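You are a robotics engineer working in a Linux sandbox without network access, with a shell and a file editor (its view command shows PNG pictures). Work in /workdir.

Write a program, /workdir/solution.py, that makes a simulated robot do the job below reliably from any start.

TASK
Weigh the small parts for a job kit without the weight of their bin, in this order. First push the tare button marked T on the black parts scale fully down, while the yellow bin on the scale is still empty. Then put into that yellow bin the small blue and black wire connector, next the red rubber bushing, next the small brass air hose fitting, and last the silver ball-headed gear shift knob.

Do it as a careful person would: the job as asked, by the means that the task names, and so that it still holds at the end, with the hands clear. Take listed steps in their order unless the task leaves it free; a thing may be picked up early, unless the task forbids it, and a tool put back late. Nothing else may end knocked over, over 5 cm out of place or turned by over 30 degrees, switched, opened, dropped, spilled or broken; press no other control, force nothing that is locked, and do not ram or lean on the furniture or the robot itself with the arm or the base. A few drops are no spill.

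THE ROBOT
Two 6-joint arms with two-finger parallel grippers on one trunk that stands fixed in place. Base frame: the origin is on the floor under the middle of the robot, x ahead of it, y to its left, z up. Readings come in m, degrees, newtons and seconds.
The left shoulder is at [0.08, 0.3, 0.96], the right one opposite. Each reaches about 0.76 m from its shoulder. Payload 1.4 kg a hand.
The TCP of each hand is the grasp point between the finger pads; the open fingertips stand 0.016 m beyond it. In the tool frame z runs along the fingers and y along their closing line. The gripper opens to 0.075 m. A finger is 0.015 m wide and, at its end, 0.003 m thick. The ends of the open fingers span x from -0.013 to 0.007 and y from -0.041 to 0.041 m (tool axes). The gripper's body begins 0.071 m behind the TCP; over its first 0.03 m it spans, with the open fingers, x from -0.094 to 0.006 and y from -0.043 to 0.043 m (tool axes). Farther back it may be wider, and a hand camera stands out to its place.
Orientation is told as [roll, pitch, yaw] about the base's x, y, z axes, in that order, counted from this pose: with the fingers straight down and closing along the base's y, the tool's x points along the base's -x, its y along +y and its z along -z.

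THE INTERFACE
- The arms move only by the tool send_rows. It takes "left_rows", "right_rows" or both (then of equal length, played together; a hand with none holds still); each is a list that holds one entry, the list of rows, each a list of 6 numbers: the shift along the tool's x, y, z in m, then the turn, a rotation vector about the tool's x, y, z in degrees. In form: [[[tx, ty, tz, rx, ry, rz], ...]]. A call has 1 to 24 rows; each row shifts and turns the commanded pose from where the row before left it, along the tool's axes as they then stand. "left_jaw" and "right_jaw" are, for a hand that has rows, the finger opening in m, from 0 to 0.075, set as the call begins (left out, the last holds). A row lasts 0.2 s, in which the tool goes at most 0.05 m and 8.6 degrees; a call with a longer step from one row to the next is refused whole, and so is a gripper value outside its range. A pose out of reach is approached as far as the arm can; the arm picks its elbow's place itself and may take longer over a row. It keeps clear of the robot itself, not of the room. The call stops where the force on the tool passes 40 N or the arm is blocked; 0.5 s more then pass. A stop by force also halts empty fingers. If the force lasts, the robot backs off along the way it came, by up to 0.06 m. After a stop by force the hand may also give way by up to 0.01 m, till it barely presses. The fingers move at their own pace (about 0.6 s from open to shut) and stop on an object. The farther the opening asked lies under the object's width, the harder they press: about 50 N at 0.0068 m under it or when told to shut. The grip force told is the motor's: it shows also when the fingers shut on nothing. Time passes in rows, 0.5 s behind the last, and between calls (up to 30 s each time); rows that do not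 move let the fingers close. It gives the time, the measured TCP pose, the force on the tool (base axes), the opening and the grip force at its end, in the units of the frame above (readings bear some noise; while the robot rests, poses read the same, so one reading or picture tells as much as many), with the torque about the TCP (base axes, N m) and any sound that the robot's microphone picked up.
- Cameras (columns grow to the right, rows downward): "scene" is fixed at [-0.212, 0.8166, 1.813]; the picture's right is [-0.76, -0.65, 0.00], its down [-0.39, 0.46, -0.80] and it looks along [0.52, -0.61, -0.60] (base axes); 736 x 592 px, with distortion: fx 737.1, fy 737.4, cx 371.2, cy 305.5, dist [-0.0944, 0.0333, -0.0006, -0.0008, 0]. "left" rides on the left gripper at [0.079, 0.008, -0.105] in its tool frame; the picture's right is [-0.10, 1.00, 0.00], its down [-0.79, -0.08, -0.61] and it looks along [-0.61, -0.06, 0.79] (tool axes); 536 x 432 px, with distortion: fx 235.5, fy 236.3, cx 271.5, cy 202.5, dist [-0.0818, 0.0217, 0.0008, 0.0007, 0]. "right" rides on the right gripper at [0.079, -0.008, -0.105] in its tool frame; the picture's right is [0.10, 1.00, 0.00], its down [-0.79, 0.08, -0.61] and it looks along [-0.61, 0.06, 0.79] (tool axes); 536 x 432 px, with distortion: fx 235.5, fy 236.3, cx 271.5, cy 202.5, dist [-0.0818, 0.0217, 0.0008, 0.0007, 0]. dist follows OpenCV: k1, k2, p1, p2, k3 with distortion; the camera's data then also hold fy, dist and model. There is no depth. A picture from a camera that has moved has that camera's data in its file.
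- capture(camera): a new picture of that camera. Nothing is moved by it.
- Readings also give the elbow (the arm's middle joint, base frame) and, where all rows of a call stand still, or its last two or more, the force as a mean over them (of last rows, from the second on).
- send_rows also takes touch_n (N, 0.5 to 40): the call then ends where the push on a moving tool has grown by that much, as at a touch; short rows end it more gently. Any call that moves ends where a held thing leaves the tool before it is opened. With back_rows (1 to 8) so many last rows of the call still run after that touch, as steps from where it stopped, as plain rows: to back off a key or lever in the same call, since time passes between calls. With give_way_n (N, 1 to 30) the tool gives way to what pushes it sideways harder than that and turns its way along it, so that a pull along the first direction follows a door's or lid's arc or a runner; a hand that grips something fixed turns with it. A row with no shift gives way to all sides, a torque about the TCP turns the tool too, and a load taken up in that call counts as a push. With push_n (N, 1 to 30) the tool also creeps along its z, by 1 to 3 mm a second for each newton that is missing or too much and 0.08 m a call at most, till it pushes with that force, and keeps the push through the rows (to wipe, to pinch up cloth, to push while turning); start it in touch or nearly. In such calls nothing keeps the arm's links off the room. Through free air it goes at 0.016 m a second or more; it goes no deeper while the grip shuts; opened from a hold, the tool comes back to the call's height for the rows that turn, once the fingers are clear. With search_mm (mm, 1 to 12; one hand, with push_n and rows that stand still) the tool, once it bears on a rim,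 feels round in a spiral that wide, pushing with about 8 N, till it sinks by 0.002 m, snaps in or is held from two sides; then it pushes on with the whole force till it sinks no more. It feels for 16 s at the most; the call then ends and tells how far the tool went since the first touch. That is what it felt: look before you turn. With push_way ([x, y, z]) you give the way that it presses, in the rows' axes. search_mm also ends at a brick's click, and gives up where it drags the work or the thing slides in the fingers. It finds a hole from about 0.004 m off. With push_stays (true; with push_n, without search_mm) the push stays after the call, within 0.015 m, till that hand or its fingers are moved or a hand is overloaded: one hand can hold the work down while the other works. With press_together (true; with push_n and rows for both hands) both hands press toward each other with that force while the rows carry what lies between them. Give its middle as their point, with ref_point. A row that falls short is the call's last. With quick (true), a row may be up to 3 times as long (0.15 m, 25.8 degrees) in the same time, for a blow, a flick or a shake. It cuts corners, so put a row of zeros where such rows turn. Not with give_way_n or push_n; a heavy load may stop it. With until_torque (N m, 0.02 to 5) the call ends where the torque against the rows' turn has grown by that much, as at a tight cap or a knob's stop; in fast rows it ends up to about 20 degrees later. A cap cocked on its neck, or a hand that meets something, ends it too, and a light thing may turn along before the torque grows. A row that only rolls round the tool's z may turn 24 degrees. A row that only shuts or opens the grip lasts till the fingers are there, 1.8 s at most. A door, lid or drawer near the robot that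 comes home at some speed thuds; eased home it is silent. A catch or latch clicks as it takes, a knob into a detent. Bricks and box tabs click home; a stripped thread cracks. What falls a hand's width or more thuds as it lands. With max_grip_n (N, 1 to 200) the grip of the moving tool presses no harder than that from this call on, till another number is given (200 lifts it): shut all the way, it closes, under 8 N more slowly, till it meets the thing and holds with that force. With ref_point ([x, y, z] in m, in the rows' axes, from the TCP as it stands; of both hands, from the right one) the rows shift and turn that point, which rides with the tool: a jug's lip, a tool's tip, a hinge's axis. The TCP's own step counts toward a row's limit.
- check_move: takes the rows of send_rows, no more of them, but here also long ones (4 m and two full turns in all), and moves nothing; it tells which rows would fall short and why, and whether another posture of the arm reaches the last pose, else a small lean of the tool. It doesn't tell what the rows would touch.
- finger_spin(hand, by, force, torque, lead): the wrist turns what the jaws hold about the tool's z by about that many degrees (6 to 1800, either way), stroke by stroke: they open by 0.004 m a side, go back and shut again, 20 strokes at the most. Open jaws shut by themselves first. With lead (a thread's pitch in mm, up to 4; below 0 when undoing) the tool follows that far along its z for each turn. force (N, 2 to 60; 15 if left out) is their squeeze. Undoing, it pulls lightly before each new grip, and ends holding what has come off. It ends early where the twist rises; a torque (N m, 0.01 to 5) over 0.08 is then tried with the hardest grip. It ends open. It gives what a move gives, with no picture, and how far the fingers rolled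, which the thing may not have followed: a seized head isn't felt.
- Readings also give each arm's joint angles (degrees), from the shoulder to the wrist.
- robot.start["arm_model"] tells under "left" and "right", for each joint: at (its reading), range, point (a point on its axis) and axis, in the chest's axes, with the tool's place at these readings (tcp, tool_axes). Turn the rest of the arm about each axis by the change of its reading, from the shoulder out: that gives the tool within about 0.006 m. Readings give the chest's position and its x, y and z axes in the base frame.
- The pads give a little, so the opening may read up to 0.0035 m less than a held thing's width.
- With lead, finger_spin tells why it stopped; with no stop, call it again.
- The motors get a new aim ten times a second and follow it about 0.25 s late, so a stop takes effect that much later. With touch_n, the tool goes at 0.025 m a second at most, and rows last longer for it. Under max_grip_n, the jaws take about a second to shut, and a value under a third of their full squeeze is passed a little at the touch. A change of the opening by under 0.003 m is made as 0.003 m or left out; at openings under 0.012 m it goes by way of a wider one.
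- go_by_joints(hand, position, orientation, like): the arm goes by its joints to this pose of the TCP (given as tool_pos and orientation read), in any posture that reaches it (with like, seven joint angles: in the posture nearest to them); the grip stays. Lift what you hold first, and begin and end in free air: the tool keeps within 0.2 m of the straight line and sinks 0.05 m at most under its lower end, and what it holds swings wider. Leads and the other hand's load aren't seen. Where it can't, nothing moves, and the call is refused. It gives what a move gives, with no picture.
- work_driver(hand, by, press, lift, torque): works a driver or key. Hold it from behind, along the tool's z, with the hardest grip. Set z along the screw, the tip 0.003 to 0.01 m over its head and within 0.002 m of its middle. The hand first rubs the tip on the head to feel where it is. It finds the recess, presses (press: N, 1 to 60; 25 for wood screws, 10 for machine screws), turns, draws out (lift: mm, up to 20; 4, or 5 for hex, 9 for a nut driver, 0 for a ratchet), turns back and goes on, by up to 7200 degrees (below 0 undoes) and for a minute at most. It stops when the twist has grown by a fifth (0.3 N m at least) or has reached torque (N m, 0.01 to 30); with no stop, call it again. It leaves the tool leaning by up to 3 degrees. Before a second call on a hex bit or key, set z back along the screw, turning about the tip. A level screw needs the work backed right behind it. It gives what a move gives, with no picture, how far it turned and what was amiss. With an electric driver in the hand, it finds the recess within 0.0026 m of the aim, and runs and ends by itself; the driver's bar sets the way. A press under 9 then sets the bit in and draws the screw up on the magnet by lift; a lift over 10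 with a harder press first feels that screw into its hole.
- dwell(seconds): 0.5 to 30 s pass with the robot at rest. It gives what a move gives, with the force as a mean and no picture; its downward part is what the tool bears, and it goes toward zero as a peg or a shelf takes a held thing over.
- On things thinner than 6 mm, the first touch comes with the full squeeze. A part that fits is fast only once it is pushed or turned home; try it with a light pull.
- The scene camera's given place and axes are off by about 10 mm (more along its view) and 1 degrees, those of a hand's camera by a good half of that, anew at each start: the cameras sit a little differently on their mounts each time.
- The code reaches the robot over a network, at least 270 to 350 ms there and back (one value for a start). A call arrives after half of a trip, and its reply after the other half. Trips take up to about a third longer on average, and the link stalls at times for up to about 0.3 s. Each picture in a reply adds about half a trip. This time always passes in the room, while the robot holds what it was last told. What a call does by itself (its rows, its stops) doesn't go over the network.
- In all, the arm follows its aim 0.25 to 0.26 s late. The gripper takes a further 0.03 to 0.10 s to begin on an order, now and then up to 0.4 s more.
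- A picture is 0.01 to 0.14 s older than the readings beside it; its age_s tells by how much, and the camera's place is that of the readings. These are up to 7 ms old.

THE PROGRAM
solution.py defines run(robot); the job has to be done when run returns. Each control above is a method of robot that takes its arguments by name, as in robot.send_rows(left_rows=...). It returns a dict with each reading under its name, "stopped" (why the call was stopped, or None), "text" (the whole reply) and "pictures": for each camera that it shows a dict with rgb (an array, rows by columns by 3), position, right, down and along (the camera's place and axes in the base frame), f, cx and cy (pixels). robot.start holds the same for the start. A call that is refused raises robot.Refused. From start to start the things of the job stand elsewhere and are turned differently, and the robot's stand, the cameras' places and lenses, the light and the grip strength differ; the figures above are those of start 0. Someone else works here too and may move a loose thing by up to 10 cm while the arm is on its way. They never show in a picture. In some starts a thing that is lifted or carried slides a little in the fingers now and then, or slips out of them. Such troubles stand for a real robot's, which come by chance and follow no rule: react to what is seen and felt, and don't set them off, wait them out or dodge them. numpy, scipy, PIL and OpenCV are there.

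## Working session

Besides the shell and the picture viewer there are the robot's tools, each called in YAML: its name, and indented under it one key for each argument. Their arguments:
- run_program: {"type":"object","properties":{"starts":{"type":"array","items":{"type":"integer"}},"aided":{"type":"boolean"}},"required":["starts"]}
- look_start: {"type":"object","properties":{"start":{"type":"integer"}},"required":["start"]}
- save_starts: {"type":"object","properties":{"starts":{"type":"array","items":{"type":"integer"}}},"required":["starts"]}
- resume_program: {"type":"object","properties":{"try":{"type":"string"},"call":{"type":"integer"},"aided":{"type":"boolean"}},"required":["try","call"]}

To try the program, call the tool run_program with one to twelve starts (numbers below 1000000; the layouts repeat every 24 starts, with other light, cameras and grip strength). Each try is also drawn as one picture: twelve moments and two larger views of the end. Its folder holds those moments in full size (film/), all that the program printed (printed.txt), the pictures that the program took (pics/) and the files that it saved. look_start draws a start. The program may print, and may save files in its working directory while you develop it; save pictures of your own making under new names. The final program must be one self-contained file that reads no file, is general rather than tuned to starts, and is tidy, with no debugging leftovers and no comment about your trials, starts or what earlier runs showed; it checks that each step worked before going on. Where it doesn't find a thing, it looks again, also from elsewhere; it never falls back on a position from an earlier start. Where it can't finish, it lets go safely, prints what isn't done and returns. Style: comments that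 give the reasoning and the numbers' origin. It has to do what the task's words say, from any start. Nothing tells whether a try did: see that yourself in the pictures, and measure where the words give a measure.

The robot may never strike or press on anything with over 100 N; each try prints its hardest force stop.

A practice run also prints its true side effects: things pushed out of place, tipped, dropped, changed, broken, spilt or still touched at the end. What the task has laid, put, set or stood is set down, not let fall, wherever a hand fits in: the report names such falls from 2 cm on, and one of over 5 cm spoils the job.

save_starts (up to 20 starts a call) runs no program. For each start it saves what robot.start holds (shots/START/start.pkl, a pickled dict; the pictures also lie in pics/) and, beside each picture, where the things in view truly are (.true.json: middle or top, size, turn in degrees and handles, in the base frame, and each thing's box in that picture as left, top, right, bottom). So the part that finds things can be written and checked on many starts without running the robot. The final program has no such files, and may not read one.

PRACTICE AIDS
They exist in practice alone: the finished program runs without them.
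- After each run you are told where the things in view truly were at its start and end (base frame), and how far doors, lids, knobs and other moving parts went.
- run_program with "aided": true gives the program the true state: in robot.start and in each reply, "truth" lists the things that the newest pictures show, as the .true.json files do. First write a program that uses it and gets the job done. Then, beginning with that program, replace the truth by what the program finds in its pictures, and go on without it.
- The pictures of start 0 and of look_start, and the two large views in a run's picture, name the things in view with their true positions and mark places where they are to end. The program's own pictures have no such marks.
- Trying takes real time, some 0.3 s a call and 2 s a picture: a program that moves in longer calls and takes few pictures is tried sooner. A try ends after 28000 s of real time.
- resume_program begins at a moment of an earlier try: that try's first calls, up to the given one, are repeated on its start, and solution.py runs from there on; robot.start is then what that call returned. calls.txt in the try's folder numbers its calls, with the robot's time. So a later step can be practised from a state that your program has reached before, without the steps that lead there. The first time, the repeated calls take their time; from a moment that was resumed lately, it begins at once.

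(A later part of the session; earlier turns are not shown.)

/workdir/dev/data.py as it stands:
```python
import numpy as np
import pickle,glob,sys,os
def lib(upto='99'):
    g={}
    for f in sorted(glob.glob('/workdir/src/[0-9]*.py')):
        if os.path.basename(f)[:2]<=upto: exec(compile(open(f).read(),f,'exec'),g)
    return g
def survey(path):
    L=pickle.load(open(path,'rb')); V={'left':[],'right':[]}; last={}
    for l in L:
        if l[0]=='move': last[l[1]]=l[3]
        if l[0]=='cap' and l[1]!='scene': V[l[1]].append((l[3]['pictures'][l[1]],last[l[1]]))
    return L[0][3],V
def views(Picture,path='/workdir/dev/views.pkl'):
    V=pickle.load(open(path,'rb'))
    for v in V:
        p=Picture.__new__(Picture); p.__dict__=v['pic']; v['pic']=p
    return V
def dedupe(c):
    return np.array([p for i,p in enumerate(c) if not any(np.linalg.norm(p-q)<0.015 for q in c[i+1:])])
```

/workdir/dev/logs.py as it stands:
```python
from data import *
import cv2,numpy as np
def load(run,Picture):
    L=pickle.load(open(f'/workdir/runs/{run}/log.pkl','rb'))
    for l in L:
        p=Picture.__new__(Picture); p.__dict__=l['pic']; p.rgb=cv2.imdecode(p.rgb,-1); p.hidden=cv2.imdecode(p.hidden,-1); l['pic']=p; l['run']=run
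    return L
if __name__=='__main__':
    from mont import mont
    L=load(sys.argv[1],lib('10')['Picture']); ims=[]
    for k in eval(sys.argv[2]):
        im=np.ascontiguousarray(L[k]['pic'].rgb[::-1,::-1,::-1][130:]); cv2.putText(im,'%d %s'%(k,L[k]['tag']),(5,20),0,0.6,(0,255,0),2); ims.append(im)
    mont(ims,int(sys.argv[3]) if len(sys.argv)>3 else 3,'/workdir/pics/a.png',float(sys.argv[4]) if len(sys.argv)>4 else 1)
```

run_program:
  starts: [48,49,50,52,54,55,56,57,58,59]
  aided: true

```text
start 48: the program ran to its end; ended at 321 s after 134 calls; force stops 0; side effects: none; picture: runs/015_start48/film.png
truly, at the start (base frame, m): parts scale tare button middle [0.494, -0.015, 0.949], slid to -0.0 (shut 0.0, open 0.002); wire connector middle [0.49, -0.146, 0.947], turned -6.0 degrees; parts bin middle [0.598, 0.04, 0.986], turned 180.0 degrees; sway bar bushing middle [0.617, -0.146, 0.943], turned 3.0 degrees; air fitting middle [0.515, 0.384, 0.949], turned -102.0 degrees; shift knob middle [0.574, 0.192, 0.947], turned 102.0 degrees; onboard air compressor middle [0.67, -0.312, 0.984], turned -170.0 degrees; wheel cleaner bottle middle [0.577, 0.513, 1.042], turned -120.0 degrees; parts scale middle [0.58, 0.04, 0.939], turned -90.0 degrees; shop vacuum switch middle [0.582, 0.025, 0.677], turned to -0.0 degrees (shut 0.0, open 50.0)
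truly, at the end (base frame, m): parts scale tare button middle [0.494, -0.015, 0.949], slid to -0.0 (shut 0.0, open 0.002); wire connector middle [0.618, 0.007, 0.968], turned 3.0 degrees; parts bin middle [0.598, 0.04, 0.985], turned -180.0 degrees; sway bar bushing middle [0.614, 0.055, 0.964], turned 31.0 degrees; air fitting middle [0.617, -0.028, 0.97], turned -130.0 degrees; shift knob middle [0.599, 0.095, 0.965], turned 161.0 degrees; onboard air compressor middle [0.67, -0.312, 0.984], turned -170.0 degrees; wheel cleaner bottle middle [0.577, 0.513, 1.042], turned -120.0 degrees; parts scale middle [0.58, 0.04, 0.939], turned -90.0 degrees; bench grinder switch middle [0.759, 0.315, 0.961], turned to -0.0 degrees (shut 0.0, open 50.0); sunglasses middle [0.745, -0.16, 0.95], turned -180.0 degrees; race number card middle [0.653, 0.008, 0.93], its own corners [[0.539, -0.044, 0.931], [0.735, -0.086, 0.93], [0.766, 0.06, 0.93], [0.571, 0.103, 0.93]], 100% lying open; compressor bracket middle [0.689, -0.594, 0.974], turned -165.0 degrees; bench grinder stone middle [0.845, 0.18, 1.045], turned to 0.0 degrees (shut 0.0, open 360.0)
truly, parts that move: parts scale tare button slides from 0 (shut) to 2 (open) mm: -0 at the start, -0 to 2 on the way, -0 at the end; shop vacuum switch turns from 0 (shut) to 50 (open) degrees: -0 at the start, -0 to -0 on the way, -0 at the end; bench grinder switch turns from 0 (shut) to 50 (open) degrees: -0 at the start, -0 to -0 on the way, -0 at the end; bench grinder stone turns from 0 (shut) to 360 (open) degrees: 0 at the start, 0 to 0 on the way, 0 at the end; bench grinder wire wheel turns from 0 (shut) to 360 (open) degrees: 0 at the start, 0 to 0 on the way, 0 at the end; bench vise jaw slides from 0 (shut) to 90 (open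) mm: 30 at the start, 30 to 30 on the way, 30 at the end; bench vise screw handle turns from -1800 (shut) to 3600 (open) degrees: -0 at the start, -0 to -0 on the way, -0 at the end

start 49: the program ran to its end; ended at 269 s after 121 calls; force stops 0; side effects: none; picture: runs/015_start49/film.png
truly, at the start (base frame, m): parts scale tare button middle [0.544, -0.065, 0.949], slid to -0.0 (shut 0.0, open 0.002); wire connector middle [0.561, -0.149, 0.947], turned -93.0 degrees; parts bin middle [0.648, -0.01, 0.986], turned 180.0 degrees; sway bar bushing middle [0.598, -0.217, 0.943], turned 153.0 degrees; air fitting middle [0.68, 0.138, 0.949], turned -171.0 degrees; shift knob middle [0.545, 0.164, 0.947], turned 78.0 degrees; wheel cleaner bottle middle [0.627, 0.463, 1.042], turned -120.0 degrees; onboard air compressor middle [0.72, -0.362, 0.984], turned -170.0 degrees; parts scale middle [0.63, -0.01, 0.939], turned -90.0 degrees; race number card middle [0.703, -0.042, 0.93], its own corners [[0.589, -0.094, 0.931], [0.785, -0.136, 0.93], [0.816, 0.01, 0.93], [0.621, 0.053, 0.93]], 100% lying open; sunglasses middle [0.795, -0.21, 0.95], turned -180.0 degrees; shop vacuum switch middle [0.632, -0.025, 0.677], turned to -0.0 degrees (shut 0.0, open 50.0); vacuum floor nozzle middle [0.744, 0.168, 0.673], turned -90.0 degrees
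truly, at the end (base frame, m): parts scale tare button middle [0.544, -0.065, 0.949], slid to -0.0 (shut 0.0, open 0.002); wire connector middle [0.667, -0.01, 0.961], turned -11.0 degrees; parts bin middle [0.648, -0.01, 0.985], turned -180.0 degrees; sway bar bushing middle [0.651, -0.057, 0.968], turned 167.0 degrees; air fitting middle [0.663, 0.004, 0.97], turned 162.0 degrees; shift knob middle [0.641, 0.042, 0.968], turned 146.0 degrees; wheel cleaner bottle middle [0.627, 0.463, 1.042], turned -120.0 degrees; onboard air compressor middle [0.72, -0.362, 0.984], turned -170.0 degrees; parts scale middle [0.63, -0.01, 0.939], turned -90.0 degrees; bench grinder switch middle [0.809, 0.265, 0.961], turned to -0.0 degrees (shut 0.0, open 50.0); sunglasses middle [0.795, -0.21, 0.95], turned -180.0 degrees; race number card middle [0.703, -0.042, 0.93], its own corners [[0.589, -0.094, 0.931], [0.785, -0.136, 0.93], [0.816, 0.01, 0.93], [0.621, 0.053, 0.93]], 100% lying open
truly, parts that move: parts scale tare button slides from 0 (shut) to 2 (open) mm: -0 at the start, -0 to 2 on the way, -0 at the end; shop vacuum switch turns from 0 (shut) to 50 (open) degrees: -0 at the start, -0 to -0 on the way, -0 at the end; bench grinder switch turns from 0 (shut) to 50 (open) degrees: -0 at the start, -0 to -0 on the way, -0 at the end; bench grinder stone turns from 0 (shut) to 360 (open) degrees: 0 at the start, 0 to 0 on the way, 0 at the end; bench grinder wire wheel turns from 0 (shut) to 360 (open) degrees: 0 at the start, 0 to 0 on the way, 0 at the end

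start 50: the program ran to its end; ended at 301 s after 128 calls; force stops 0; side effects: none; picture: runs/015_start50/film.png
truly, at the start (base frame, m): parts scale tare button middle [0.544, -0.015, 0.949], slid to -0.0 (shut 0.0, open 0.002); wire connector middle [0.599, -0.203, 0.947], turned 169.0 degrees; parts bin middle [0.648, 0.04, 0.986], turned 180.0 degrees; sway bar bushing middle [0.562, -0.117, 0.943], turned -106.0 degrees; air fitting middle [0.63, 0.209, 0.949], turned 134.0 degrees; shift knob middle [0.558, 0.198, 0.947], turned 69.0 degrees; onboard air compressor middle [0.72, -0.312, 0.984], turned -170.0 degrees; wheel cleaner bottle middle [0.627, 0.513, 1.042], turned -120.0 degrees; parts scale middle [0.63, 0.04, 0.939], turned -90.0 degrees; vacuum floor nozzle middle [0.744, 0.218, 0.673], turned -90.0 degrees; shop vacuum switch middle [0.632, 0.025, 0.677], turned to -0.0 degrees (shut 0.0, open 50.0); race number card middle [0.703, 0.008, 0.93], its own corners [[0.589, -0.044, 0.931], [0.785, -0.086, 0.93], [0.816, 0.06, 0.93], [0.621, 0.103, 0.93]], 100% lying open; sunglasses middle [0.795, -0.16, 0.95], turned -180.0 degrees
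truly, at the end (base frame, m): parts scale tare button middle [0.544, -0.015, 0.949], slid to -0.0 (shut 0.0, open 0.002); wire connector middle [0.664, -0.011, 0.961], turned 165.0 degrees; parts bin middle [0.663, 0.033, 0.986], turned -179.0 degrees; sway bar bushing middle [0.684, 0.021, 0.965], turned -74.0 degrees; air fitting middle [0.679, 0.048, 0.97], turned 138.0 degrees; shift knob middle [0.679, 0.079, 0.968], turned -40.0 degrees; onboard air compressor middle [0.72, -0.312, 0.984], turned -170.0 degrees; wheel cleaner bottle middle [0.627, 0.513, 1.042], turned -120.0 degrees; parts scale middle [0.63, 0.04, 0.939], turned -90.0 degrees; bench grinder switch middle [0.809, 0.315, 0.961], turned to -0.0 degrees (shut 0.0, open 50.0); sunglasses middle [0.795, -0.16, 0.95], turned -180.0 degrees; race number card middle [0.703, 0.008, 0.93], its own corners [[0.589, -0.044, 0.931], [0.785, -0.086, 0.93], [0.816, 0.06, 0.93], [0.621, 0.102, 0.93]], 100% lying open
truly, parts that move: parts scale tare button slides from 0 (shut) to 2 (open) mm: -0 at the start, -0 to 2 on the way, -0 at the end; shop vacuum switch turns from 0 (shut) to 50 (open) degrees: -0 at the start, -0 to -0 on the way, -0 at the end; bench grinder switch turns from 0 (shut) to 50 (open) degrees: -0 at the start, -0 to -0 on the way, -0 at the end; bench grinder stone turns from 0 (shut) to 360 (open) degrees: 0 at the start, 0 to 0 on the way, 0 at the end; bench grinder wire wheel turns from 0 (shut) to 360 (open) degrees: 0 at the start, 0 to 0 on the way, 0 at the end

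start 52: the program ran to its end; ended at 591 s after 271 calls; force stops 0; side effects: none; picture: runs/015_start52/film.png
truly, at the start (base frame, m): parts scale tare button middle [0.494, -0.065, 0.949], slid to -0.0 (shut 0.0, open 0.002); wire connector middle [0.498, -0.209, 0.947], turned 112.0 degrees; parts bin middle [0.598, -0.01, 0.986], turned 180.0 degrees; sway bar bushing middle [0.57, -0.223, 0.943], turned -150.0 degrees; air fitting middle [0.603, 0.263, 0.949], turned -17.0 degrees; shift knob middle [0.552, 0.138, 0.947], turned -170.0 degrees; wheel cleaner bottle middle [0.577, 0.463, 1.042], turned -120.0 degrees; onboard air compressor middle [0.67, -0.362, 0.984], turned -170.0 degrees; parts scale middle [0.58, -0.01, 0.939], turned -90.0 degrees; race number card middle [0.653, -0.042, 0.93], its own corners [[0.539, -0.094, 0.931], [0.735, -0.136, 0.93], [0.766, 0.01, 0.93], [0.571, 0.053, 0.93]], 100% lying open; bench vise screw handle middle [0.411, 0.72, 0.94], turned to -0.0 degrees (shut -1800.0, open 3600.0); shop vacuum switch middle [0.582, -0.025, 0.677], turned to -0.0 degrees (shut 0.0, open 50.0)
truly, at the end (base frame, m): parts scale tare button middle [0.494, -0.065, 0.949], slid to -0.0 (shut 0.0, open 0.002); wire connector middle [0.619, -0.054, 0.968], turned 125.0 degrees; parts bin middle [0.602, -0.008, 0.985], turned -180.0 degrees; sway bar bushing middle [0.622, 0.006, 0.964], turned -101.0 degrees; air fitting middle [0.577, 0.007, 0.97], turned -29.0 degrees; shift knob middle [0.605, 0.05, 0.968], turned -176.0 degrees; wheel cleaner bottle middle [0.577, 0.463, 1.042], turned -120.0 degrees; onboard air compressor middle [0.67, -0.362, 0.984], turned -170.0 degrees; parts scale middle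 [0.58, -0.01, 0.939], turned -90.0 degrees; bench grinder switch middle [0.759, 0.265, 0.961], turned to -0.0 degrees (shut 0.0, open 50.0); sunglasses middle [0.745, -0.21, 0.95], turned -180.0 degrees; race number card middle [0.653, -0.042, 0.93], its own corners [[0.539, -0.094, 0.931], [0.735, -0.136, 0.93], [0.766, 0.01, 0.93], [0.571, 0.053, 0.93]], 100% lying open; bench grinder wire wheel middle [0.845, 0.4, 1.045], turned to 0.0 degrees (shut 0.0, open 360.0); bench vise jaw middle [0.5, 0.72, 1.014], slid to 0.03 (shut 0.0, open 0.09)
truly, parts that move: parts scale tare button slides from 0 (shut) to 2 (open) mm: -0 at the start, -0 to 2 on the way, -0 at the end; bench vise screw handle turns from -1800 (shut) to 3600 (open) degrees: -0 at the start, -0 to -0 on the way, -0 at the end; shop vacuum switch turns from 0 (shut) to 50 (open) degrees: -0 at the start, -0 to -0 on the way, -0 at the end; bench grinder switch turns from 0 (shut) to 50 (open) degrees: -0 at the start, -0 to -0 on the way, -0 at the end; bench vise jaw slides from 0 (shut) to 90 (open) mm: 30 at the start, 30 to 30 on the way, 30 at the end; bench grinder wire wheel turns from 0 (shut) to 360 (open) degrees: 0 at the start, 0 to 0 on the way, 0 at the end; bench grinder stone turns from 0 (shut) to 360 (open) degrees: 0 at the start, 0 to 0 on the way, 0 at the end

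start 54: the program ran to its end; ended at 287 s after 121 calls; force stops 0; side effects: none; picture: runs/015_start54/film.png
truly, at the start (base frame, m): parts scale tare button middle [0.494, -0.015, 0.949], slid to -0.0 (shut 0.0, open 0.002); wire connector middle [0.511, -0.141, 0.947], turned -57.0 degrees; parts bin middle [0.598, 0.04, 0.986], turned 180.0 degrees; sway bar bushing middle [0.58, -0.168, 0.943], turned 127.0 degrees; air fitting middle [0.6, 0.196, 0.949], turned -31.0 degrees; shift knob middle [0.519, 0.195, 0.947], turned 100.0 degrees; onboard air compressor middle [0.67, -0.312, 0.984], turned -170.0 degrees; wheel cleaner bottle middle [0.577, 0.513, 1.042], turned -120.0 degrees; parts scale middle [0.58, 0.04, 0.939], turned -90.0 degrees; shop vacuum switch middle [0.582, 0.025, 0.677], turned to -0.0 degrees (shut 0.0, open 50.0); vacuum floor nozzle middle [0.694, 0.218, 0.673], turned -90.0 degrees
truly, at the end (base frame, m): parts scale tare button middle [0.494, -0.015, 0.949], slid to -0.0 (shut 0.0, open 0.002); wire connector middle [0.605, 0.029, 0.968], turned -48.0 degrees; parts bin middle [0.598, 0.04, 0.985], turned 180.0 degrees; sway bar bushing middle [0.612, 0.07, 0.964], turned 165.0 degrees; air fitting middle [0.616, -0.027, 0.97], turned -50.0 degrees; shift knob middle [0.562, 0.034, 0.971], turned 102.0 degrees; onboard air compressor middle [0.67, -0.312, 0.984], turned -170.0 degrees; wheel cleaner bottle middle [0.577, 0.513, 1.042], turned -120.0 degrees; parts scale middle [0.58, 0.04, 0.939], turned -90.0 degrees; bench grinder switch middle [0.759, 0.315, 0.961], turned to -0.0 degrees (shut 0.0, open 50.0); sunglasses middle [0.745, -0.16, 0.95], turned -180.0 degrees; race number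 card middle [0.653, 0.008, 0.93], its own corners [[0.539, -0.044, 0.931], [0.735, -0.086, 0.93], [0.766, 0.06, 0.93], [0.571, 0.103, 0.93]], 100% lying open; compressor bracket middle [0.689, -0.594, 0.974], turned -165.0 degrees
truly, parts that move: parts scale tare button slides from 0 (shut) to 2 (open) mm: -0 at the start, -0 to 2 on the way, -0 at the end; shop vacuum switch turns from 0 (shut) to 50 (open) degrees: -0 at the start, -0 to -0 on the way, -0 at the end; bench grinder switch turns from 0 (shut) to 50 (open) degrees: -0 at the start, -0 to -0 on the way, -0 at the end; bench grinder stone turns from 0 (shut) to 360 (open) degrees: 0 at the start, 0 to 0 on the way, 0 at the end; bench grinder wire wheel turns from 0 (shut) to 360 (open) degrees: 0 at the start, 0 to 0 on the way, 0 at the end

start 55: the program ran to its end; ended at 333 s after 148 calls; force stops 0; side effects: none; picture: runs/015_start55/film.png
truly, at the start (base frame, m): parts scale tare button middle [0.494, -0.115, 0.949], slid to -0.0 (shut 0.0, open 0.002); wire connector middle [0.531, -0.265, 0.947], turned 78.0 degrees; parts bin middle [0.598, -0.06, 0.986], turned 180.0 degrees; sway bar bushing middle [0.591, -0.216, 0.943], turned 101.0 degrees; air fitting middle [0.634, 0.228, 0.949], turned 17.0 degrees; shift knob middle [0.627, 0.091, 0.947], turned 26.0 degrees; wheel cleaner bottle middle [0.577, 0.413, 1.042], turned -120.0 degrees; parts scale middle [0.58, -0.06, 0.939], turned -90.0 degrees; onboard air compressor middle [0.67, -0.412, 0.984], turned -170.0 degrees; bench vise screw handle middle [0.411, 0.67, 0.94], turned to -0.0 degrees (shut -1800.0, open 3600.0); race number card middle [0.653, -0.092, 0.93], its own corners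 [[0.539, -0.144, 0.931], [0.735, -0.186, 0.93], [0.766, -0.04, 0.93], [0.571, 0.003, 0.93]], 100% lying open; shop vacuum switch middle [0.582, -0.075, 0.677], turned to -0.0 degrees (shut 0.0, open 50.0); bench vise jaw middle [0.5, 0.67, 1.014], slid to 0.03 (shut 0.0, open 0.09); sunglasses middle [0.745, -0.26, 0.95], turned -180.0 degrees
truly, at the end (base frame, m): parts scale tare button middle [0.494, -0.115, 0.949], slid to -0.0 (shut 0.0, open 0.002); wire connector middle [0.596, -0.108, 0.968], turned 65.0 degrees; parts bin middle [0.598, -0.06, 0.985], turned -180.0 degrees; sway bar bushing middle [0.604, -0.035, 0.964], turned 116.0 degrees; air fitting middle [0.63, 0.005, 0.97], turned -59.0 degrees; shift knob middle [0.584, -0.018, 0.968], turned 38.0 degrees; wheel cleaner bottle middle [0.577, 0.413, 1.042], turned -120.0 degrees; onboard air compressor middle [0.67, -0.412, 0.984], turned -170.0 degrees; parts scale middle [0.58, -0.06, 0.939], turned -90.0 degrees; race number card middle [0.653, -0.092, 0.93], its own corners [[0.539, -0.144, 0.931], [0.735, -0.186, 0.93], [0.766, -0.04, 0.93], [0.571, 0.003, 0.93]], 100% lying open; sunglasses middle [0.745, -0.26, 0.95], turned -180.0 degrees; bench grinder switch middle [0.759, 0.215, 0.961], turned to -0.0 degrees (shut 0.0, open 50.0); bench vise jaw middle [0.5, 0.67, 1.014], slid to 0.03 (shut 0.0, open 0.09); bench vise screw handle middle [0.411, 0.67, 0.94], turned to -0.0 degrees (shut -1800.0, open 3600.0); bench grinder wire wheel middle [0.845, 0.35, 1.045], turned to 0.0 degrees (shut 0.0, open 360.0)
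truly, parts that move: parts scale tare button slides from 0 (shut) to 2 (open) mm: -0 at the start, -0 to 2 on the way, -0 at the end; bench vise screw handle turns from -1800 (shut) to 3600 (open) degrees: -0 at the start, -0 to -0 on the way, -0 at the end; shop vacuum switch turns from 0 (shut) to 50 (open) degrees: -0 at the start, -0 to -0 on the way, -0 at the end; bench vise jaw slides from 0 (shut) to 90 (open) mm: 30 at the start, 30 to 30 on the way, 30 at the end; bench grinder switch turns from 0 (shut) to 50 (open) degrees: -0 at the start, -0 to -0 on the way, -0 at the end; bench grinder wire wheel turns from 0 (shut) to 360 (open) degrees: 0 at the start, 0 to 0 on the way, 0 at the end; bench grinder stone turns from 0 (shut) to 360 (open) degrees: 0 at the start, 0 to 0 on the way, 0 at the end

start 56: the program ran to its end; ended at 315 s after 132 calls; force stops 0; side effects: sway bar bushing was let fall 2 cm into its place; picture: runs/015_start56/film.png
truly, at the start (base frame, m): parts scale tare button middle [0.544, -0.015, 0.949], slid to -0.0 (shut 0.0, open 0.002); wire connector middle [0.555, -0.191, 0.947], turned 172.0 degrees; parts bin middle [0.648, 0.04, 0.986], turned 180.0 degrees; sway bar bushing middle [0.657, -0.19, 0.943], turned -54.0 degrees; air fitting middle [0.652, 0.342, 0.949], turned 43.0 degrees; shift knob middle [0.638, 0.183, 0.947], turned 46.0 degrees; onboard air compressor middle [0.72, -0.312, 0.984], turned -170.0 degrees; wheel cleaner bottle middle [0.627, 0.513, 1.042], turned -120.0 degrees; parts scale middle [0.63, 0.04, 0.939], turned -90.0 degrees; vacuum floor nozzle middle [0.744, 0.218, 0.673], turned -90.0 degrees; shop vacuum switch middle [0.632, 0.025, 0.677], turned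 to -0.0 degrees (shut 0.0, open 50.0); bench grinder switch middle [0.809, 0.315, 0.961], turned to -0.0 degrees (shut 0.0, open 50.0); race number card middle [0.703, 0.008, 0.93], its own corners [[0.589, -0.044, 0.931], [0.785, -0.086, 0.93], [0.816, 0.06, 0.93], [0.621, 0.103, 0.93]], 100% lying open; sunglasses middle [0.795, -0.16, 0.95], turned -180.0 degrees
truly, at the end (base frame, m): parts scale tare button middle [0.544, -0.015, 0.949], slid to -0.0 (shut 0.0, open 0.002); wire connector middle [0.643, 0.007, 0.961], turned -179.0 degrees; parts bin middle [0.648, 0.04, 0.985], turned 180.0 degrees; sway bar bushing middle [0.658, 0.037, 0.964], turned -22.0 degrees; air fitting middle [0.676, 0.07, 0.97], turned 35.0 degrees; shift knob middle [0.656, 0.079, 0.968], turned 40.0 degrees; onboard air compressor middle [0.72, -0.312, 0.984], turned -170.0 degrees; wheel cleaner bottle middle [0.627, 0.513, 1.042], turned -120.0 degrees; parts scale middle [0.63, 0.04, 0.939], turned -90.0 degrees; bench grinder switch middle [0.809, 0.315, 0.961], turned to -0.0 degrees (shut 0.0, open 50.0); sunglasses middle [0.795, -0.16, 0.95], turned -180.0 degrees
truly, parts that move: parts scale tare button slides from 0 (shut) to 2 (open) mm: -0 at the start, -0 to 2 on the way, -0 at the end; shop vacuum switch turns from 0 (shut) to 50 (open) degrees: -0 at the start, -0 to -0 on the way, -0 at the end; bench grinder switch turns from 0 (shut) to 50 (open) degrees: -0 at the start, -0 to -0 on the way, -0 at the end; bench grinder stone turns from 0 (shut) to 360 (open) degrees: 0 at the start, 0 to 0 on the way, 0 at the end; bench grinder wire wheel turns from 0 (shut) to 360 (open) degrees: 0 at the start, 0 to 0 on the way, 0 at the end

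start 57: the program ran to its end; ended at 301 s after 130 calls; force stops 0; side effects: none; picture: runs/015_start57/film.png
truly, at the start (base frame, m): parts scale tare button middle [0.544, -0.065, 0.949], slid to -0.0 (shut 0.0, open 0.002); wire connector middle [0.569, -0.198, 0.947], turned -167.0 degrees; parts bin middle [0.648, -0.01, 0.986], turned 180.0 degrees; sway bar bushing middle [0.651, -0.169, 0.943], turned 167.0 degrees; air fitting middle [0.616, 0.297, 0.949], turned -88.0 degrees; shift knob middle [0.618, 0.15, 0.947], turned 71.0 degrees; wheel cleaner bottle middle [0.627, 0.463, 1.042], turned -120.0 degrees; onboard air compressor middle [0.72, -0.362, 0.984], turned -170.0 degrees; parts scale middle [0.63, -0.01, 0.939], turned -90.0 degrees; race number card middle [0.703, -0.042, 0.93], its own corners [[0.589, -0.094, 0.931], [0.785, -0.136, 0.93], [0.816, 0.01, 0.93], [0.621, 0.053, 0.93]], 100% lying open; sunglasses middle [0.795, -0.21, 0.95], turned -180.0 degrees; shop vacuum switch middle [0.632, -0.025, 0.677], turned to -0.0 degrees (shut 0.0, open 50.0); bench grinder switch middle [0.809, 0.265, 0.961], turned to -0.0 degrees (shut 0.0, open 50.0); vacuum floor nozzle middle [0.744, 0.168, 0.673], turned -90.0 degrees; bench vise screw handle middle [0.461, 0.72, 0.94], turned to -0.0 degrees (shut -1800.0, open 3600.0)
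truly, at the end (base frame, m): parts scale tare button middle [0.544, -0.065, 0.949], slid to -0.0 (shut 0.0, open 0.002); wire connector middle [0.669, -0.043, 0.968], turned -95.0 degrees; parts bin middle [0.647, -0.009, 0.985], turned 179.0 degrees; sway bar bushing middle [0.665, -0.007, 0.972], turned -175.0 degrees; air fitting middle [0.673, 0.032, 0.97], turned -108.0 degrees; shift knob middle [0.636, 0.042, 0.968], turned 126.0 degrees; wheel cleaner bottle middle [0.627, 0.463, 1.042], turned -120.0 degrees; onboard air compressor middle [0.72, -0.362, 0.984], turned -170.0 degrees; parts scale middle [0.63, -0.01, 0.939], turned -90.0 degrees; bench grinder switch middle [0.809, 0.265, 0.961], turned to -0.0 degrees (shut 0.0, open 50.0); sunglasses middle [0.795, -0.21, 0.95], turned -180.0 degrees; race number card middle [0.703, -0.042, 0.93], its own corners [[0.589, -0.094, 0.931], [0.785, -0.136, 0.93], [0.816, 0.01, 0.93], [0.621, 0.053, 0.93]], 100% lying open
truly, parts that move: parts scale tare button slides from 0 (shut) to 2 (open) mm: -0 at the start, -0 to 2 on the way, -0 at the end; shop vacuum switch turns from 0 (shut) to 50 (open) degrees: -0 at the start, -0 to -0 on the way, -0 at the end; bench grinder switch turns from 0 (shut) to 50 (open) degrees: -0 at the start, -0 to -0 on the way, -0 at the end; bench vise screw handle turns from -1800 (shut) to 3600 (open) degrees: -0 at the start, -0 to -0 on the way, -0 at the end; bench grinder stone turns from 0 (shut) to 360 (open) degrees: 0 at the start, 0 to 0 on the way, 0 at the end; bench grinder wire wheel turns from 0 (shut) to 360 (open) degrees: 0 at the start, 0 to 0 on the way, 0 at the end; bench vise jaw slides from 0 (shut) to 90 (open) mm: 30 at the start, 30 to 30 on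 the way, 30 at the end

start 58: the program ran to its end; ended at 265 s after 117 calls; force stops 0; side effects: none; picture: runs/015_start58/film.png
truly, at the start (base frame, m): parts scale tare button middle [0.544, -0.115, 0.949], slid to -0.0 (shut 0.0, open 0.002); wire connector middle [0.657, -0.291, 0.947], turned 126.0 degrees; parts bin middle [0.648, -0.06, 0.986], turned 180.0 degrees; sway bar bushing middle [0.56, -0.222, 0.943], turned 43.0 degrees; air fitting middle [0.519, 0.211, 0.949], turned 146.0 degrees; shift knob middle [0.54, 0.081, 0.947], turned 152.0 degrees; wheel cleaner bottle middle [0.627, 0.413, 1.042], turned -120.0 degrees; onboard air compressor middle [0.72, -0.412, 0.984], turned -170.0 degrees; parts scale middle [0.63, -0.06, 0.939], turned -90.0 degrees; race number card middle [0.703, -0.092, 0.93], its own corners [[0.589, -0.144, 0.931], [0.785, -0.186, 0.93], [0.816, -0.04, 0.93], [0.621, 0.003, 0.93]], 100% lying open; sunglasses middle [0.795, -0.26, 0.95], turned -180.0 degrees; bench grinder switch middle [0.809, 0.215, 0.961], turned to -0.0 degrees (shut 0.0, open 50.0); vacuum floor nozzle middle [0.744, 0.118, 0.673], turned -90.0 degrees
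truly, at the end (base frame, m): parts scale tare button middle [0.544, -0.115, 0.949], slid to -0.0 (shut 0.0, open 0.002); wire connector middle [0.668, -0.104, 0.968], turned 122.0 degrees; parts bin middle [0.648, -0.06, 0.985], turned 180.0 degrees; sway bar bushing middle [0.666, -0.031, 0.964], turned 55.0 degrees; air fitting middle [0.63, -0.022, 0.97], turned 143.0 degrees; shift knob middle [0.654, 0.005, 0.965], turned 175.0 degrees; onboard air compressor middle [0.72, -0.412, 0.984], turned -170.0 degrees; parts scale middle [0.63, -0.06, 0.939], turned -90.0 degrees; race number card middle [0.703, -0.092, 0.93], its own corners [[0.589, -0.144, 0.931], [0.785, -0.186, 0.93], [0.816, -0.04, 0.93], [0.621, 0.003, 0.93]], 100% lying open; sunglasses middle [0.795, -0.26, 0.95], turned -180.0 degrees; bench grinder switch middle [0.809, 0.215, 0.961], turned to -0.0 degrees (shut 0.0, open 50.0)
truly, parts that move: parts scale tare button slides from 0 (shut) to 2 (open) mm: -0 at the start, -0 to 2 on the way, -0 at the end; bench grinder switch turns from 0 (shut) to 50 (open) degrees: -0 at the start, -0 to -0 on the way, -0 at the end; bench vise jaw slides from 0 (shut) to 90 (open) mm: 30 at the start, 30 to 30 on the way, 30 at the end; bench vise screw handle turns from -1800 (shut) to 3600 (open) degrees: -0 at the start, -0 to -0 on the way, -0 at the end; bench grinder stone turns from 0 (shut) to 360 (open) degrees: 0 at the start, 0 to 0 on the way, 0 at the end; shop vacuum switch turns from 0 (shut) to 50 (open) degrees: -0 at the start, -0 to -0 on the way, -0 at the end; bench grinder wire wheel turns from 0 (shut) to 360 (open) degrees: 0 at the start, 0 to 0 on the way, 0 at the end

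start 59: the program ran to its end; ended at 293 s after 124 calls; force stops 0; side effects: none; picture: runs/015_start59/film.png
truly, at the start (base frame, m): parts scale tare button middle [0.494, -0.065, 0.949], slid to -0.0 (shut 0.0, open 0.002); wire connector middle [0.528, -0.179, 0.947], turned -69.0 degrees; parts bin middle [0.598, -0.01, 0.986], turned 180.0 degrees; sway bar bushing middle [0.619, -0.188, 0.943], turned 148.0 degrees; air fitting middle [0.521, 0.324, 0.949], turned -127.0 degrees; shift knob middle [0.53, 0.161, 0.947], turned 22.0 degrees; wheel cleaner bottle middle [0.577, 0.463, 1.042], turned -120.0 degrees; onboard air compressor middle [0.67, -0.362, 0.984], turned -170.0 degrees; parts scale middle [0.58, -0.01, 0.939], turned -90.0 degrees; race number card middle [0.653, -0.042, 0.93], its own corners [[0.539, -0.094, 0.931], [0.735, -0.136, 0.93], [0.766, 0.01, 0.93], [0.571, 0.053, 0.93]], 100% lying open; bench vise screw handle middle [0.411, 0.72, 0.94], turned to -0.0 degrees (shut -1800.0, open 3600.0)
truly, at the end (base frame, m): parts scale tare button middle [0.494, -0.065, 0.949], slid to -0.0 (shut 0.0, open 0.002); wire connector middle [0.597, -0.036, 0.968], turned -55.0 degrees; parts bin middle [0.599, -0.01, 0.985], turned 180.0 degrees; sway bar bushing middle [0.613, 0.016, 0.964], turned 179.0 degrees; air fitting middle [0.596, 0.05, 0.958], turned 124.0 degrees; shift knob middle [0.613, 0.052, 0.976], turned 27.0 degrees; wheel cleaner bottle middle [0.577, 0.463, 1.042], turned -120.0 degrees; onboard air compressor middle [0.67, -0.362, 0.984], turned -170.0 degrees; bench grinder switch middle [0.759, 0.265, 0.961], turned to -0.0 degrees (shut 0.0, open 50.0); parts scale middle [0.58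, -0.01, 0.939], turned -90.0 degrees; sunglasses middle [0.745, -0.21, 0.95], turned -180.0 degrees; race number card middle [0.653, -0.042, 0.93], its own corners [[0.539, -0.094, 0.931], [0.735, -0.136, 0.93], [0.766, 0.01, 0.93], [0.571, 0.053, 0.93]], 100% lying open; bench grinder wire wheel middle [0.845, 0.4, 1.045], turned to 0.0 degrees (shut 0.0, open 360.0); bench vise jaw middle [0.5, 0.72, 1.014], slid to 0.03 (shut 0.0, open 0.09)
truly, parts that move: parts scale tare button slides from 0 (shut) to 2 (open) mm: -0 at the start, -0 to 2 on the way, -0 at the end; bench vise screw handle turns from -1800 (shut) to 3600 (open) degrees: -0 at the start, -0 to -0 on the way, -0 at the end; bench grinder switch turns from 0 (shut) to 50 (open) degrees: -0 at the start, -0 to -0 on the way, -0 at the end; bench vise jaw slides from 0 (shut) to 90 (open) mm: 30 at the start, 30 to 30 on the way, 30 at the end; bench grinder wire wheel turns from 0 (shut) to 360 (open) degrees: 0 at the start, 0 to 0 on the way, 0 at the end; bench grinder stone turns from 0 (shut) to 360 (open) degrees: 0 at the start, 0 to 0 on the way, 0 at the end; shop vacuum switch turns from 0 (shut) to 50 (open) degrees: -0 at the start, -0 to -0 on the way, -0 at the end
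```

```bash
cd /workdir; for d in runs/015_*; do echo == $d; grep -h "NEAR\|!!\|FAILED\|nobin" $d/out.txt | cut -c1-75 | uniq | tr '\n' ';' | cut -c1-500; echo; cat $d/printed.txt; done; grep -v "match\|^   look\|panel" runs/015_start50/out.txt | sed -n '1,40p' | cut -c1-130
```

```text
== runs/015_start48
  GRIP FAILED the part is no longer where it was seen;

== runs/015_start49

== runs/015_start50
  GRIP FAILED the part is no longer where it was seen;

== runs/015_start52
   look 19 right set_down bushing nobin;  CARRY FAILED the bin is no longer where it was seen at [15, 1, 111] yaw -;   look 26 right set_down bushing nobin;  CARRY FAILED the bin is no longer where it was seen at [11, 8, 110] yaw -;   look 31 right grip bushing nobin;   look 32 right grip bushing nobin;   look 33 right set_down bushing nobin;  CARRY FAILED the bin is no longer where it was seen at [10, -3, 120] yaw ;   look 34 right set_down bushing nobin;   look 40 right set_down bushing nobin;

== runs/015_start54

== runs/015_start55
   look 11 right set_down connector nobin;  CARRY FAILED the bin is no longer where it was seen at [-15, -52, 112] ya;   look 26 left grip fitting nobin;   look 27 left grip fitting nobin;

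== runs/015_start56
   look 9 left grip connector nobin;   look 10 left grip connector nobin;   look 19 left grip fitting nobin;  GRIP FAILED the part is no longer where it was seen;

== runs/015_start57
   look 9 left grip connector nobin;  GRIP FAILED the part is no longer where it was seen;   look 23 left grip fitting nobin;   look 24 left grip fitting nobin;

== runs/015_start58

== runs/015_start59
   look 10 right grip connector nobin;   look 16 right grip bushing nobin;

mount 0.96
mount 0.99
bin ([648, 39], np.float64(-0.4)) [0.648, 0.04, 0.986]
  seek shift knob [-87, 159, -1] yaw 73 tilt 0 pic 0 truth [-90, 158, -1] yaw 69 tilt 0
  seek wire connector [-52, -244, -2] yaw 171 tilt 0 pic 2 truth [-49, -243, -1] yaw 169 tilt 0
  seek rubber bushing [-87, -157, -5] yaw -74 tilt 0 pic 3 truth [-86, -157, -5] yaw -106 tilt 0
  seek air fitting [-18, 169, 1] yaw -75 tilt 0 pic 3 truth [-18, 169, 1] yaw 134 tilt 0
  pressed right [-1, 1, -1] [4.2, 2.5, 8.4]
LOCATE wire connector clock 54.9
  seek wire connector [-50, -243, -2] yaw 173 tilt 0 pic 8 truth [-49, -243, -1] yaw 169 tilt 0
  located [-50, -243, -2] yaw 171 tilt 0 truth [-49, -243, -1] yaw 169 tilt 0
  plan price 12.7 w8 open32 right h22 t45 r1 room62 cpu 5
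  plan None cpu 0
   aim 0.72 [0, 0, 0]
   aim 0.69 [0, 0, 0]
   lower 0 err [1, 1, 1] [0, 0, 0] lag [3, 1, -2]
  gripped 0.0067 33.3
  set down right h38 t54 r28 room5 [15, -17, 42] yaw 172 tilt 22 fall 27
   lower 0.0 err [0, -1, 4] [0, -1, 0] lag [0, 1, -2]
   change 1.99
  seek wire connector [4, -20, 13] yaw 167 tilt 90 pic 12 truth [1, -44, 13] yaw 169 tilt 90
LOCATE rubber bushing clock 105.2
  seek rubber bushing [-87, -158, -5] yaw -83 tilt 0 pic 13 truth [-86, -157, -5] yaw -106 tilt 0
  located [-87, -158, -5] yaw -74 tilt 0 truth [-86, -157, -5] yaw -106 tilt 0
  plan price 9.4 w33 open57 right h19 t43 r0 room59 cpu 3
  plan price 4.4 w33 open57 left h-40 t51 r-1 room14 cpu 4
   aim 0.92 [0, 0, -1]
   aim 0.89 [0, 0, -1]
   lower 0 err [1, 1, 1] [0, 0, 0] lag [0, 0, -9]
  gripped 0.0328 28.0
  set down left h-36 t58 r-40 room17 [19, 1, 28] yaw -43 tilt 32 fall 11
   lower 0.0 err [-1, 0, -3] [0, 0, 0] lag [2, 1, -6]
   change 1.68
  seek rubber bushing [20, -14, 16] yaw -84 tilt 0 pic 17 truth [20, -13, 17] yaw -76 tilt 0
LOCATE air fitting clock 165.1
  seek air fitting [-16, 168, 1] yaw -75 tilt 0 pic 18 truth [-18, 169, 1] yaw 134 tilt 0
  located [-17, 169, 1] yaw -78 tilt 0 truth [-18, 169, 1] yaw 134 tilt 0
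  plan price 3.5 w11 open35 left h10 t45 r-1 room36 cpu 8
   aim 0.90 [0, 2, 0]
   aim 0.89 [0, 0, 0]
```

```bash
cd /workdir; grep -v "match\|^   look\|panel\|aim" runs/015_start52/out.txt | cut -c1-125 | sed -n '4,100p'
```

```text
  seek shift knob [-44, 146, -1] yaw -176 tilt 0 pic 1 truth [-46, 148, -1] yaw -170 tilt 0
  seek wire connector [-100, -199, -2] yaw 111 tilt 0 pic 3 truth [-100, -199, -1] yaw 112 tilt 0
  seek rubber bushing [-27, -214, -5] yaw -90 tilt 0 pic 3 truth [-28, -213, -5] yaw -150 tilt 0
  seek air fitting [5, 274, 1] yaw -76 tilt 0 pic 0 truth [5, 273, 1] yaw -17 tilt 0
  pressed right [7, 5, -14] [8.7, 4.3, 5.8]
  pressed right [-1, 1, -1] [2.2, 0.4, 13.3]
LOCATE wire connector clock 63.8
  seek wire connector [-106, -201, -2] yaw 112 tilt 0 pic 11 truth [-104, -201, -1] yaw 112 tilt 0
  located [-104, -201, -2] yaw 111 tilt 0 truth [-104, -201, -1] yaw 112 tilt 0
  plan price 4.2 w8 open32 right h21 t12 r-6 room17 cpu 14
   lower 0 err [-1, 0, 0] [0, 0, 0] lag [0, -1, -3]
  gripped 0.0073 39.0
  set down right h2 t47 r0 room13 [17, -49, 25] yaw 88 tilt 34 fall 10
   lower 0.0 err [1, 0, -2] [0, 0, 0] lag [-1, 0, -9]
   change 1.92
  seek wire connector [15, -47, 19] yaw 127 tilt 0 pic 15 truth [17, -46, 20] yaw 125 tilt 0
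LOCATE rubber bushing clock 125.3
  seek rubber bushing [-34, -217, -5] yaw -86 tilt 0 pic 16 truth [-32, -215, -5] yaw -150 tilt 0
  located [-33, -217, -5] yaw -62 tilt 0 truth [-32, -215, -5] yaw -150 tilt 0
  plan price 4.8 w33 open57 right h0 t49 r-2 room67 cpu 5
   lower 0 err [0, 0, -1] [0, 0, 0] lag [0, 1, -3]
  gripped 0.0267 30.6
  set down right h26 t52 r12 room19 [20, 7, 23] yaw -44 tilt 11 fall 6
  CARRY FAILED the bin is no longer where it was seen at [15, 1, 111] yaw -43 tilt 15
  set down right h0 t49 r-1 room68 [-34, -217, -6] yaw -62 tilt 0 fall -23
   lower 0.0 err [0, 1, 1] [0, 0, 0] lag [0, -1, -1]
   change 0.09
  seek rubber bushing [-34, -218, -5] yaw -71 tilt 0 pic 22 truth [-32, -215, -5] yaw -150 tilt 0
LOCATE rubber bushing clock 183.3
  seek rubber bushing [-34, -218, -5] yaw -64 tilt 0 pic 23 truth [-32, -215, -5] yaw -150 tilt 0
  located [-34, -218, -5] yaw -61 tilt 0 truth [-32, -215, -5] yaw -150 tilt 0
  plan price 5.1 w33 open57 right h-25 t40 r-2 room46 cpu 6
   lower 0 err [0, 0, 1] [0, 0, 0] lag [-1, 2, -3]
  gripped 0.0267 30.2
  set down right h32 t52 r19 room17 [18, 15, 27] yaw -17 tilt 20 fall 11
  CARRY FAILED the bin is no longer where it was seen at [11, 8, 110] yaw -18 tilt 25
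  set down right h-25 t40 r-3 room46 [-34, -217, -5] yaw -61 tilt 0 fall -21
   lower 0.0 err [0, 0, 0] [0, 0, 0] lag [0, 0, -2]
   change 0.04
  seek rubber bushing [-33, -218, -5] yaw -86 tilt 0 pic 29 truth [-32, -215, -5] yaw -150 tilt 0
LOCATE rubber bushing clock 245.5
  seek rubber bushing [-34, -218, -5] yaw -85 tilt 0 pic 30 truth [-32, -215, -5] yaw -150 tilt 0
  located [-33, -218, -5] yaw -91 tilt 0 truth [-32, -215, -5] yaw -150 tilt 0
  plan price 5.9 w33 open57 right h-55 t43 r3 room25 cpu 5
   lower 0 err [0, 0, 0] [0, 0, 0] lag [0, -1, -5]
  gripped 0.0267 31.2
  set down right h33 t50 r16 room11 [18, 5, 24] yaw -11 tilt 11 fall 8
  CARRY FAILED the bin is no longer where it was seen at [10, -3, 120] yaw -12 tilt 17
  set down right h-55 t43 r3 room26 [-35, -217, -7] yaw -91 tilt 0 fall -23
   lower 0.0 err [0, 1, -3] [0, 0, 0] lag [0, 0, -6]
   change 0.02
  seek rubber bushing [-32, -216, -5] yaw -73 tilt 0 pic 36 truth [-30, -214, -5] yaw -151 tilt 0
LOCATE rubber bushing clock 314.7
  seek rubber bushing [-32, -216, -5] yaw -64 tilt 0 pic 37 truth [-30, -214, -5] yaw -151 tilt 0
  located [-32, -216, -5] yaw -72 tilt 0 truth [-30, -214, -5] yaw -151 tilt 0
  plan price 6.3 w33 open57 right h12 t45 r-16 room64 cpu 6
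   lower 0 err [1, 0, 0] [0, 0, 0] lag [1, 1, -3]
  gripped 0.0275 31.1
  set down right h26 t51 r12 room16 [17, 5, 26] yaw -77 tilt 22 fall 9
  CARRY FAILED the bin is no longer where it was seen at [9, 0, 115] yaw -73 tilt 26
  set down right h12 t46 r-16 room63 [-32, -216, -5] yaw -72 tilt 0 fall -22
   lower 0.0 err [1, 0, 1] [0, 0, 0] lag [1, 1, -5]
   change 0.07
  seek rubber bushing [-28, -221, -5] yaw -77 tilt 0 pic 43 truth [-26, -218, -5] yaw -143 tilt 0
LOCATE rubber bushing clock 370.0
  seek rubber bushing [-28, -221, -5] yaw -65 tilt 0 pic 44 truth [-26, -218, -5] yaw -143 tilt 0
  located [-28, -221, -5] yaw -76 tilt 0 truth [-26, -218, -5] yaw -143 tilt 0
  plan price 6.8 w33 open57 right h3 t49 r-1 room67 cpu 5
   lower 0 err [1, 1, 2] [0, 0, 0] lag [1, 1, -2]
  gripped 0.0269 29.1
  set down right h26 t52 r12 room19 [19, 9, 24] yaw -61 tilt 11 fall 8
  CARRY FAILED the bin is no longer where it was seen at [13, 3, 113] yaw -59 tilt 16
  set down right h2 t49 r-2 room67 [-28, -220, -6] yaw -76 tilt 0 fall -22
   lower 0.0 err [0, 0, 1] [0, 0, 0] lag [1, 2, -2]
   change 0.07
  seek rubber bushing [-28, -224, -5] yaw -74 tilt 0 pic 50 truth [-25, -221, -5] yaw -143 tilt 0
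LOCATE rubber bushing clock 427.9
  seek rubber bushing [-28, -224, -5] yaw -76 tilt 0 pic 51 truth [-25, -221, -5] yaw -143 tilt 0
  located [-28, -224, -5] yaw -71 tilt 0 truth [-25, -221, -5] yaw -143 tilt 0
  plan price 7.1 w33 open57 right h-22 t42 r-2 room51 cpu 5
   lower 0 err [0, 0, 0] [0, 0, 0] lag [0, 0, -3]
  gripped 0.0267 29.8
  set down right h30 t50 r13 room13 [18, 8, 25] yaw -29 tilt 13 fall 9
   lower 0.0 err [-1, 0, -1] [0, 0, 0] lag [0, 3, -7]
   change 1.40
  seek rubber bushing [20, 15, 16] yaw -68 tilt 0 pic 55 truth [20, 13, 17] yaw -101 tilt 0
LOCATE air fitting clock 476.7
  seek air fitting [3, 272, 1] yaw -82 tilt 0 pic 56 truth [1, 271, 1] yaw -17 tilt 0
  located [5, 273, 1] yaw -65 tilt 0 truth [1, 271, 1] yaw -17 tilt 0
  plan price 4.1 w11 open35 left h-5 t51 r0 room61 cpu 12
   lower 0 err [-1, 0, -5] [0, 0, 0] lag [-1, 1, -8]
  gripped 0.0118 29.5
  set down left h-51 t47 r-53 room18 [-12, 27, 24] yaw -68 tilt 39 fall 9
   lower 0.0 err [0, 1, -2] [0, 0, 0] lag [1, 0, -6]
   change 0.91
  seek air fitting [-25, 15, 22] yaw -77 tilt 0 pic 60 truth [-26, 15, 22] yaw -29 tilt 0
LOCATE shift knob clock 534.4
```

```bash
cd /workdir; sed -n '8,30p' runs/015_start52/out.txt | cut -c1-125 | grep -v match; echo; grep -v "match\|^   look\|panel" runs/015_start50/out.txt | sed -n '41,70p' | cut -c1-130; cd dev; python logs.py 015_start52 "[4,5,6,7,8,9,19,26,33]" 3 0.8
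```

```text
  seek shift knob [-44, 146, -1] yaw -176 tilt 0 pic 1 truth [-46, 148, -1] yaw -170 tilt 0
  seek wire connector [-100, -199, -2] yaw 111 tilt 0 pic 3 truth [-100, -199, -1] yaw 112 tilt 0
  seek rubber bushing [-27, -214, -5] yaw -90 tilt 0 pic 3 truth [-28, -213, -5] yaw -150 tilt 0
  seek air fitting [5, 274, 1] yaw -76 tilt 0 pic 0 truth [5, 273, 1] yaw -17 tilt 0

   lower 0 err [0, -1, -1] [0, 0, 0] lag [0, -1, -5]
  gripped 0.0115 26.0
  set down left h-15 t55 r-25 room20 [25, 30, 25] yaw -90 tilt 21 fall 10
   lower 0.0 err [1, 1, 2] [0, 0, 0] lag [1, -1, -6]
   change 0.87
  seek air fitting [24, 20, 22] yaw -66 tilt 0 pic 22 truth [23, 21, 22] yaw 140 tilt 0
LOCATE shift knob clock 218.7
  seek shift knob [-92, 157, -2] yaw 72 tilt 80 pic 23 truth [-90, 158, -1] yaw 69 tilt 0
  located [-89, 158, -1] yaw 65 tilt 0 truth [-90, 158, -1] yaw 69 tilt 0
  plan price 4.0 w32 open56 left h4 t39 r-1 room55 cpu 6
   aim 0.13 [0, -1, 0]
  GRIP FAILED the part is no longer where it was seen
LOCATE shift knob clock 240.2
  seek shift knob [-80, 178, -1] yaw -91 tilt 0 pic 25 truth [-69, 215, -1] yaw 64 tilt 0
  seek shift knob [-70, 216, -1] yaw 63 tilt 0 pic 26 truth [-69, 215, -1] yaw 64 tilt 0
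  located [-80, 178, -1] yaw -93 tilt 0 truth [-69, 215, -1] yaw 64 tilt 0
  plan price 4.6 w32 open56 left h26 t43 r-1 room51 cpu 5
   aim 0.69 [1, 2, 3]
   aim 0.65 [-1, 2, 0]
   lower 0 err [0, 0, -2] [0, 0, 0] lag [0, 1, -7]
  gripped 0.033 28.9
  set down left h-60 t62 r12 room16 [-1, 56, 29] yaw 172 tilt 21 fall 11
   lower 0.018 err [-3, 1, -21] [1, 3, 0] lag [0, 1, -18]
   lower 0.0 err [-2, 0, 1] [0, 0, 1] lag [-2, 1, -14]
   change 2.55
  seek shift knob [17, 45, 20] yaw -37 tilt 0 pic 30 truth [17, 46, 20] yaw -40 tilt 0
END 300.7 bin [0.663, 0.033, 0.986] -179.0
```

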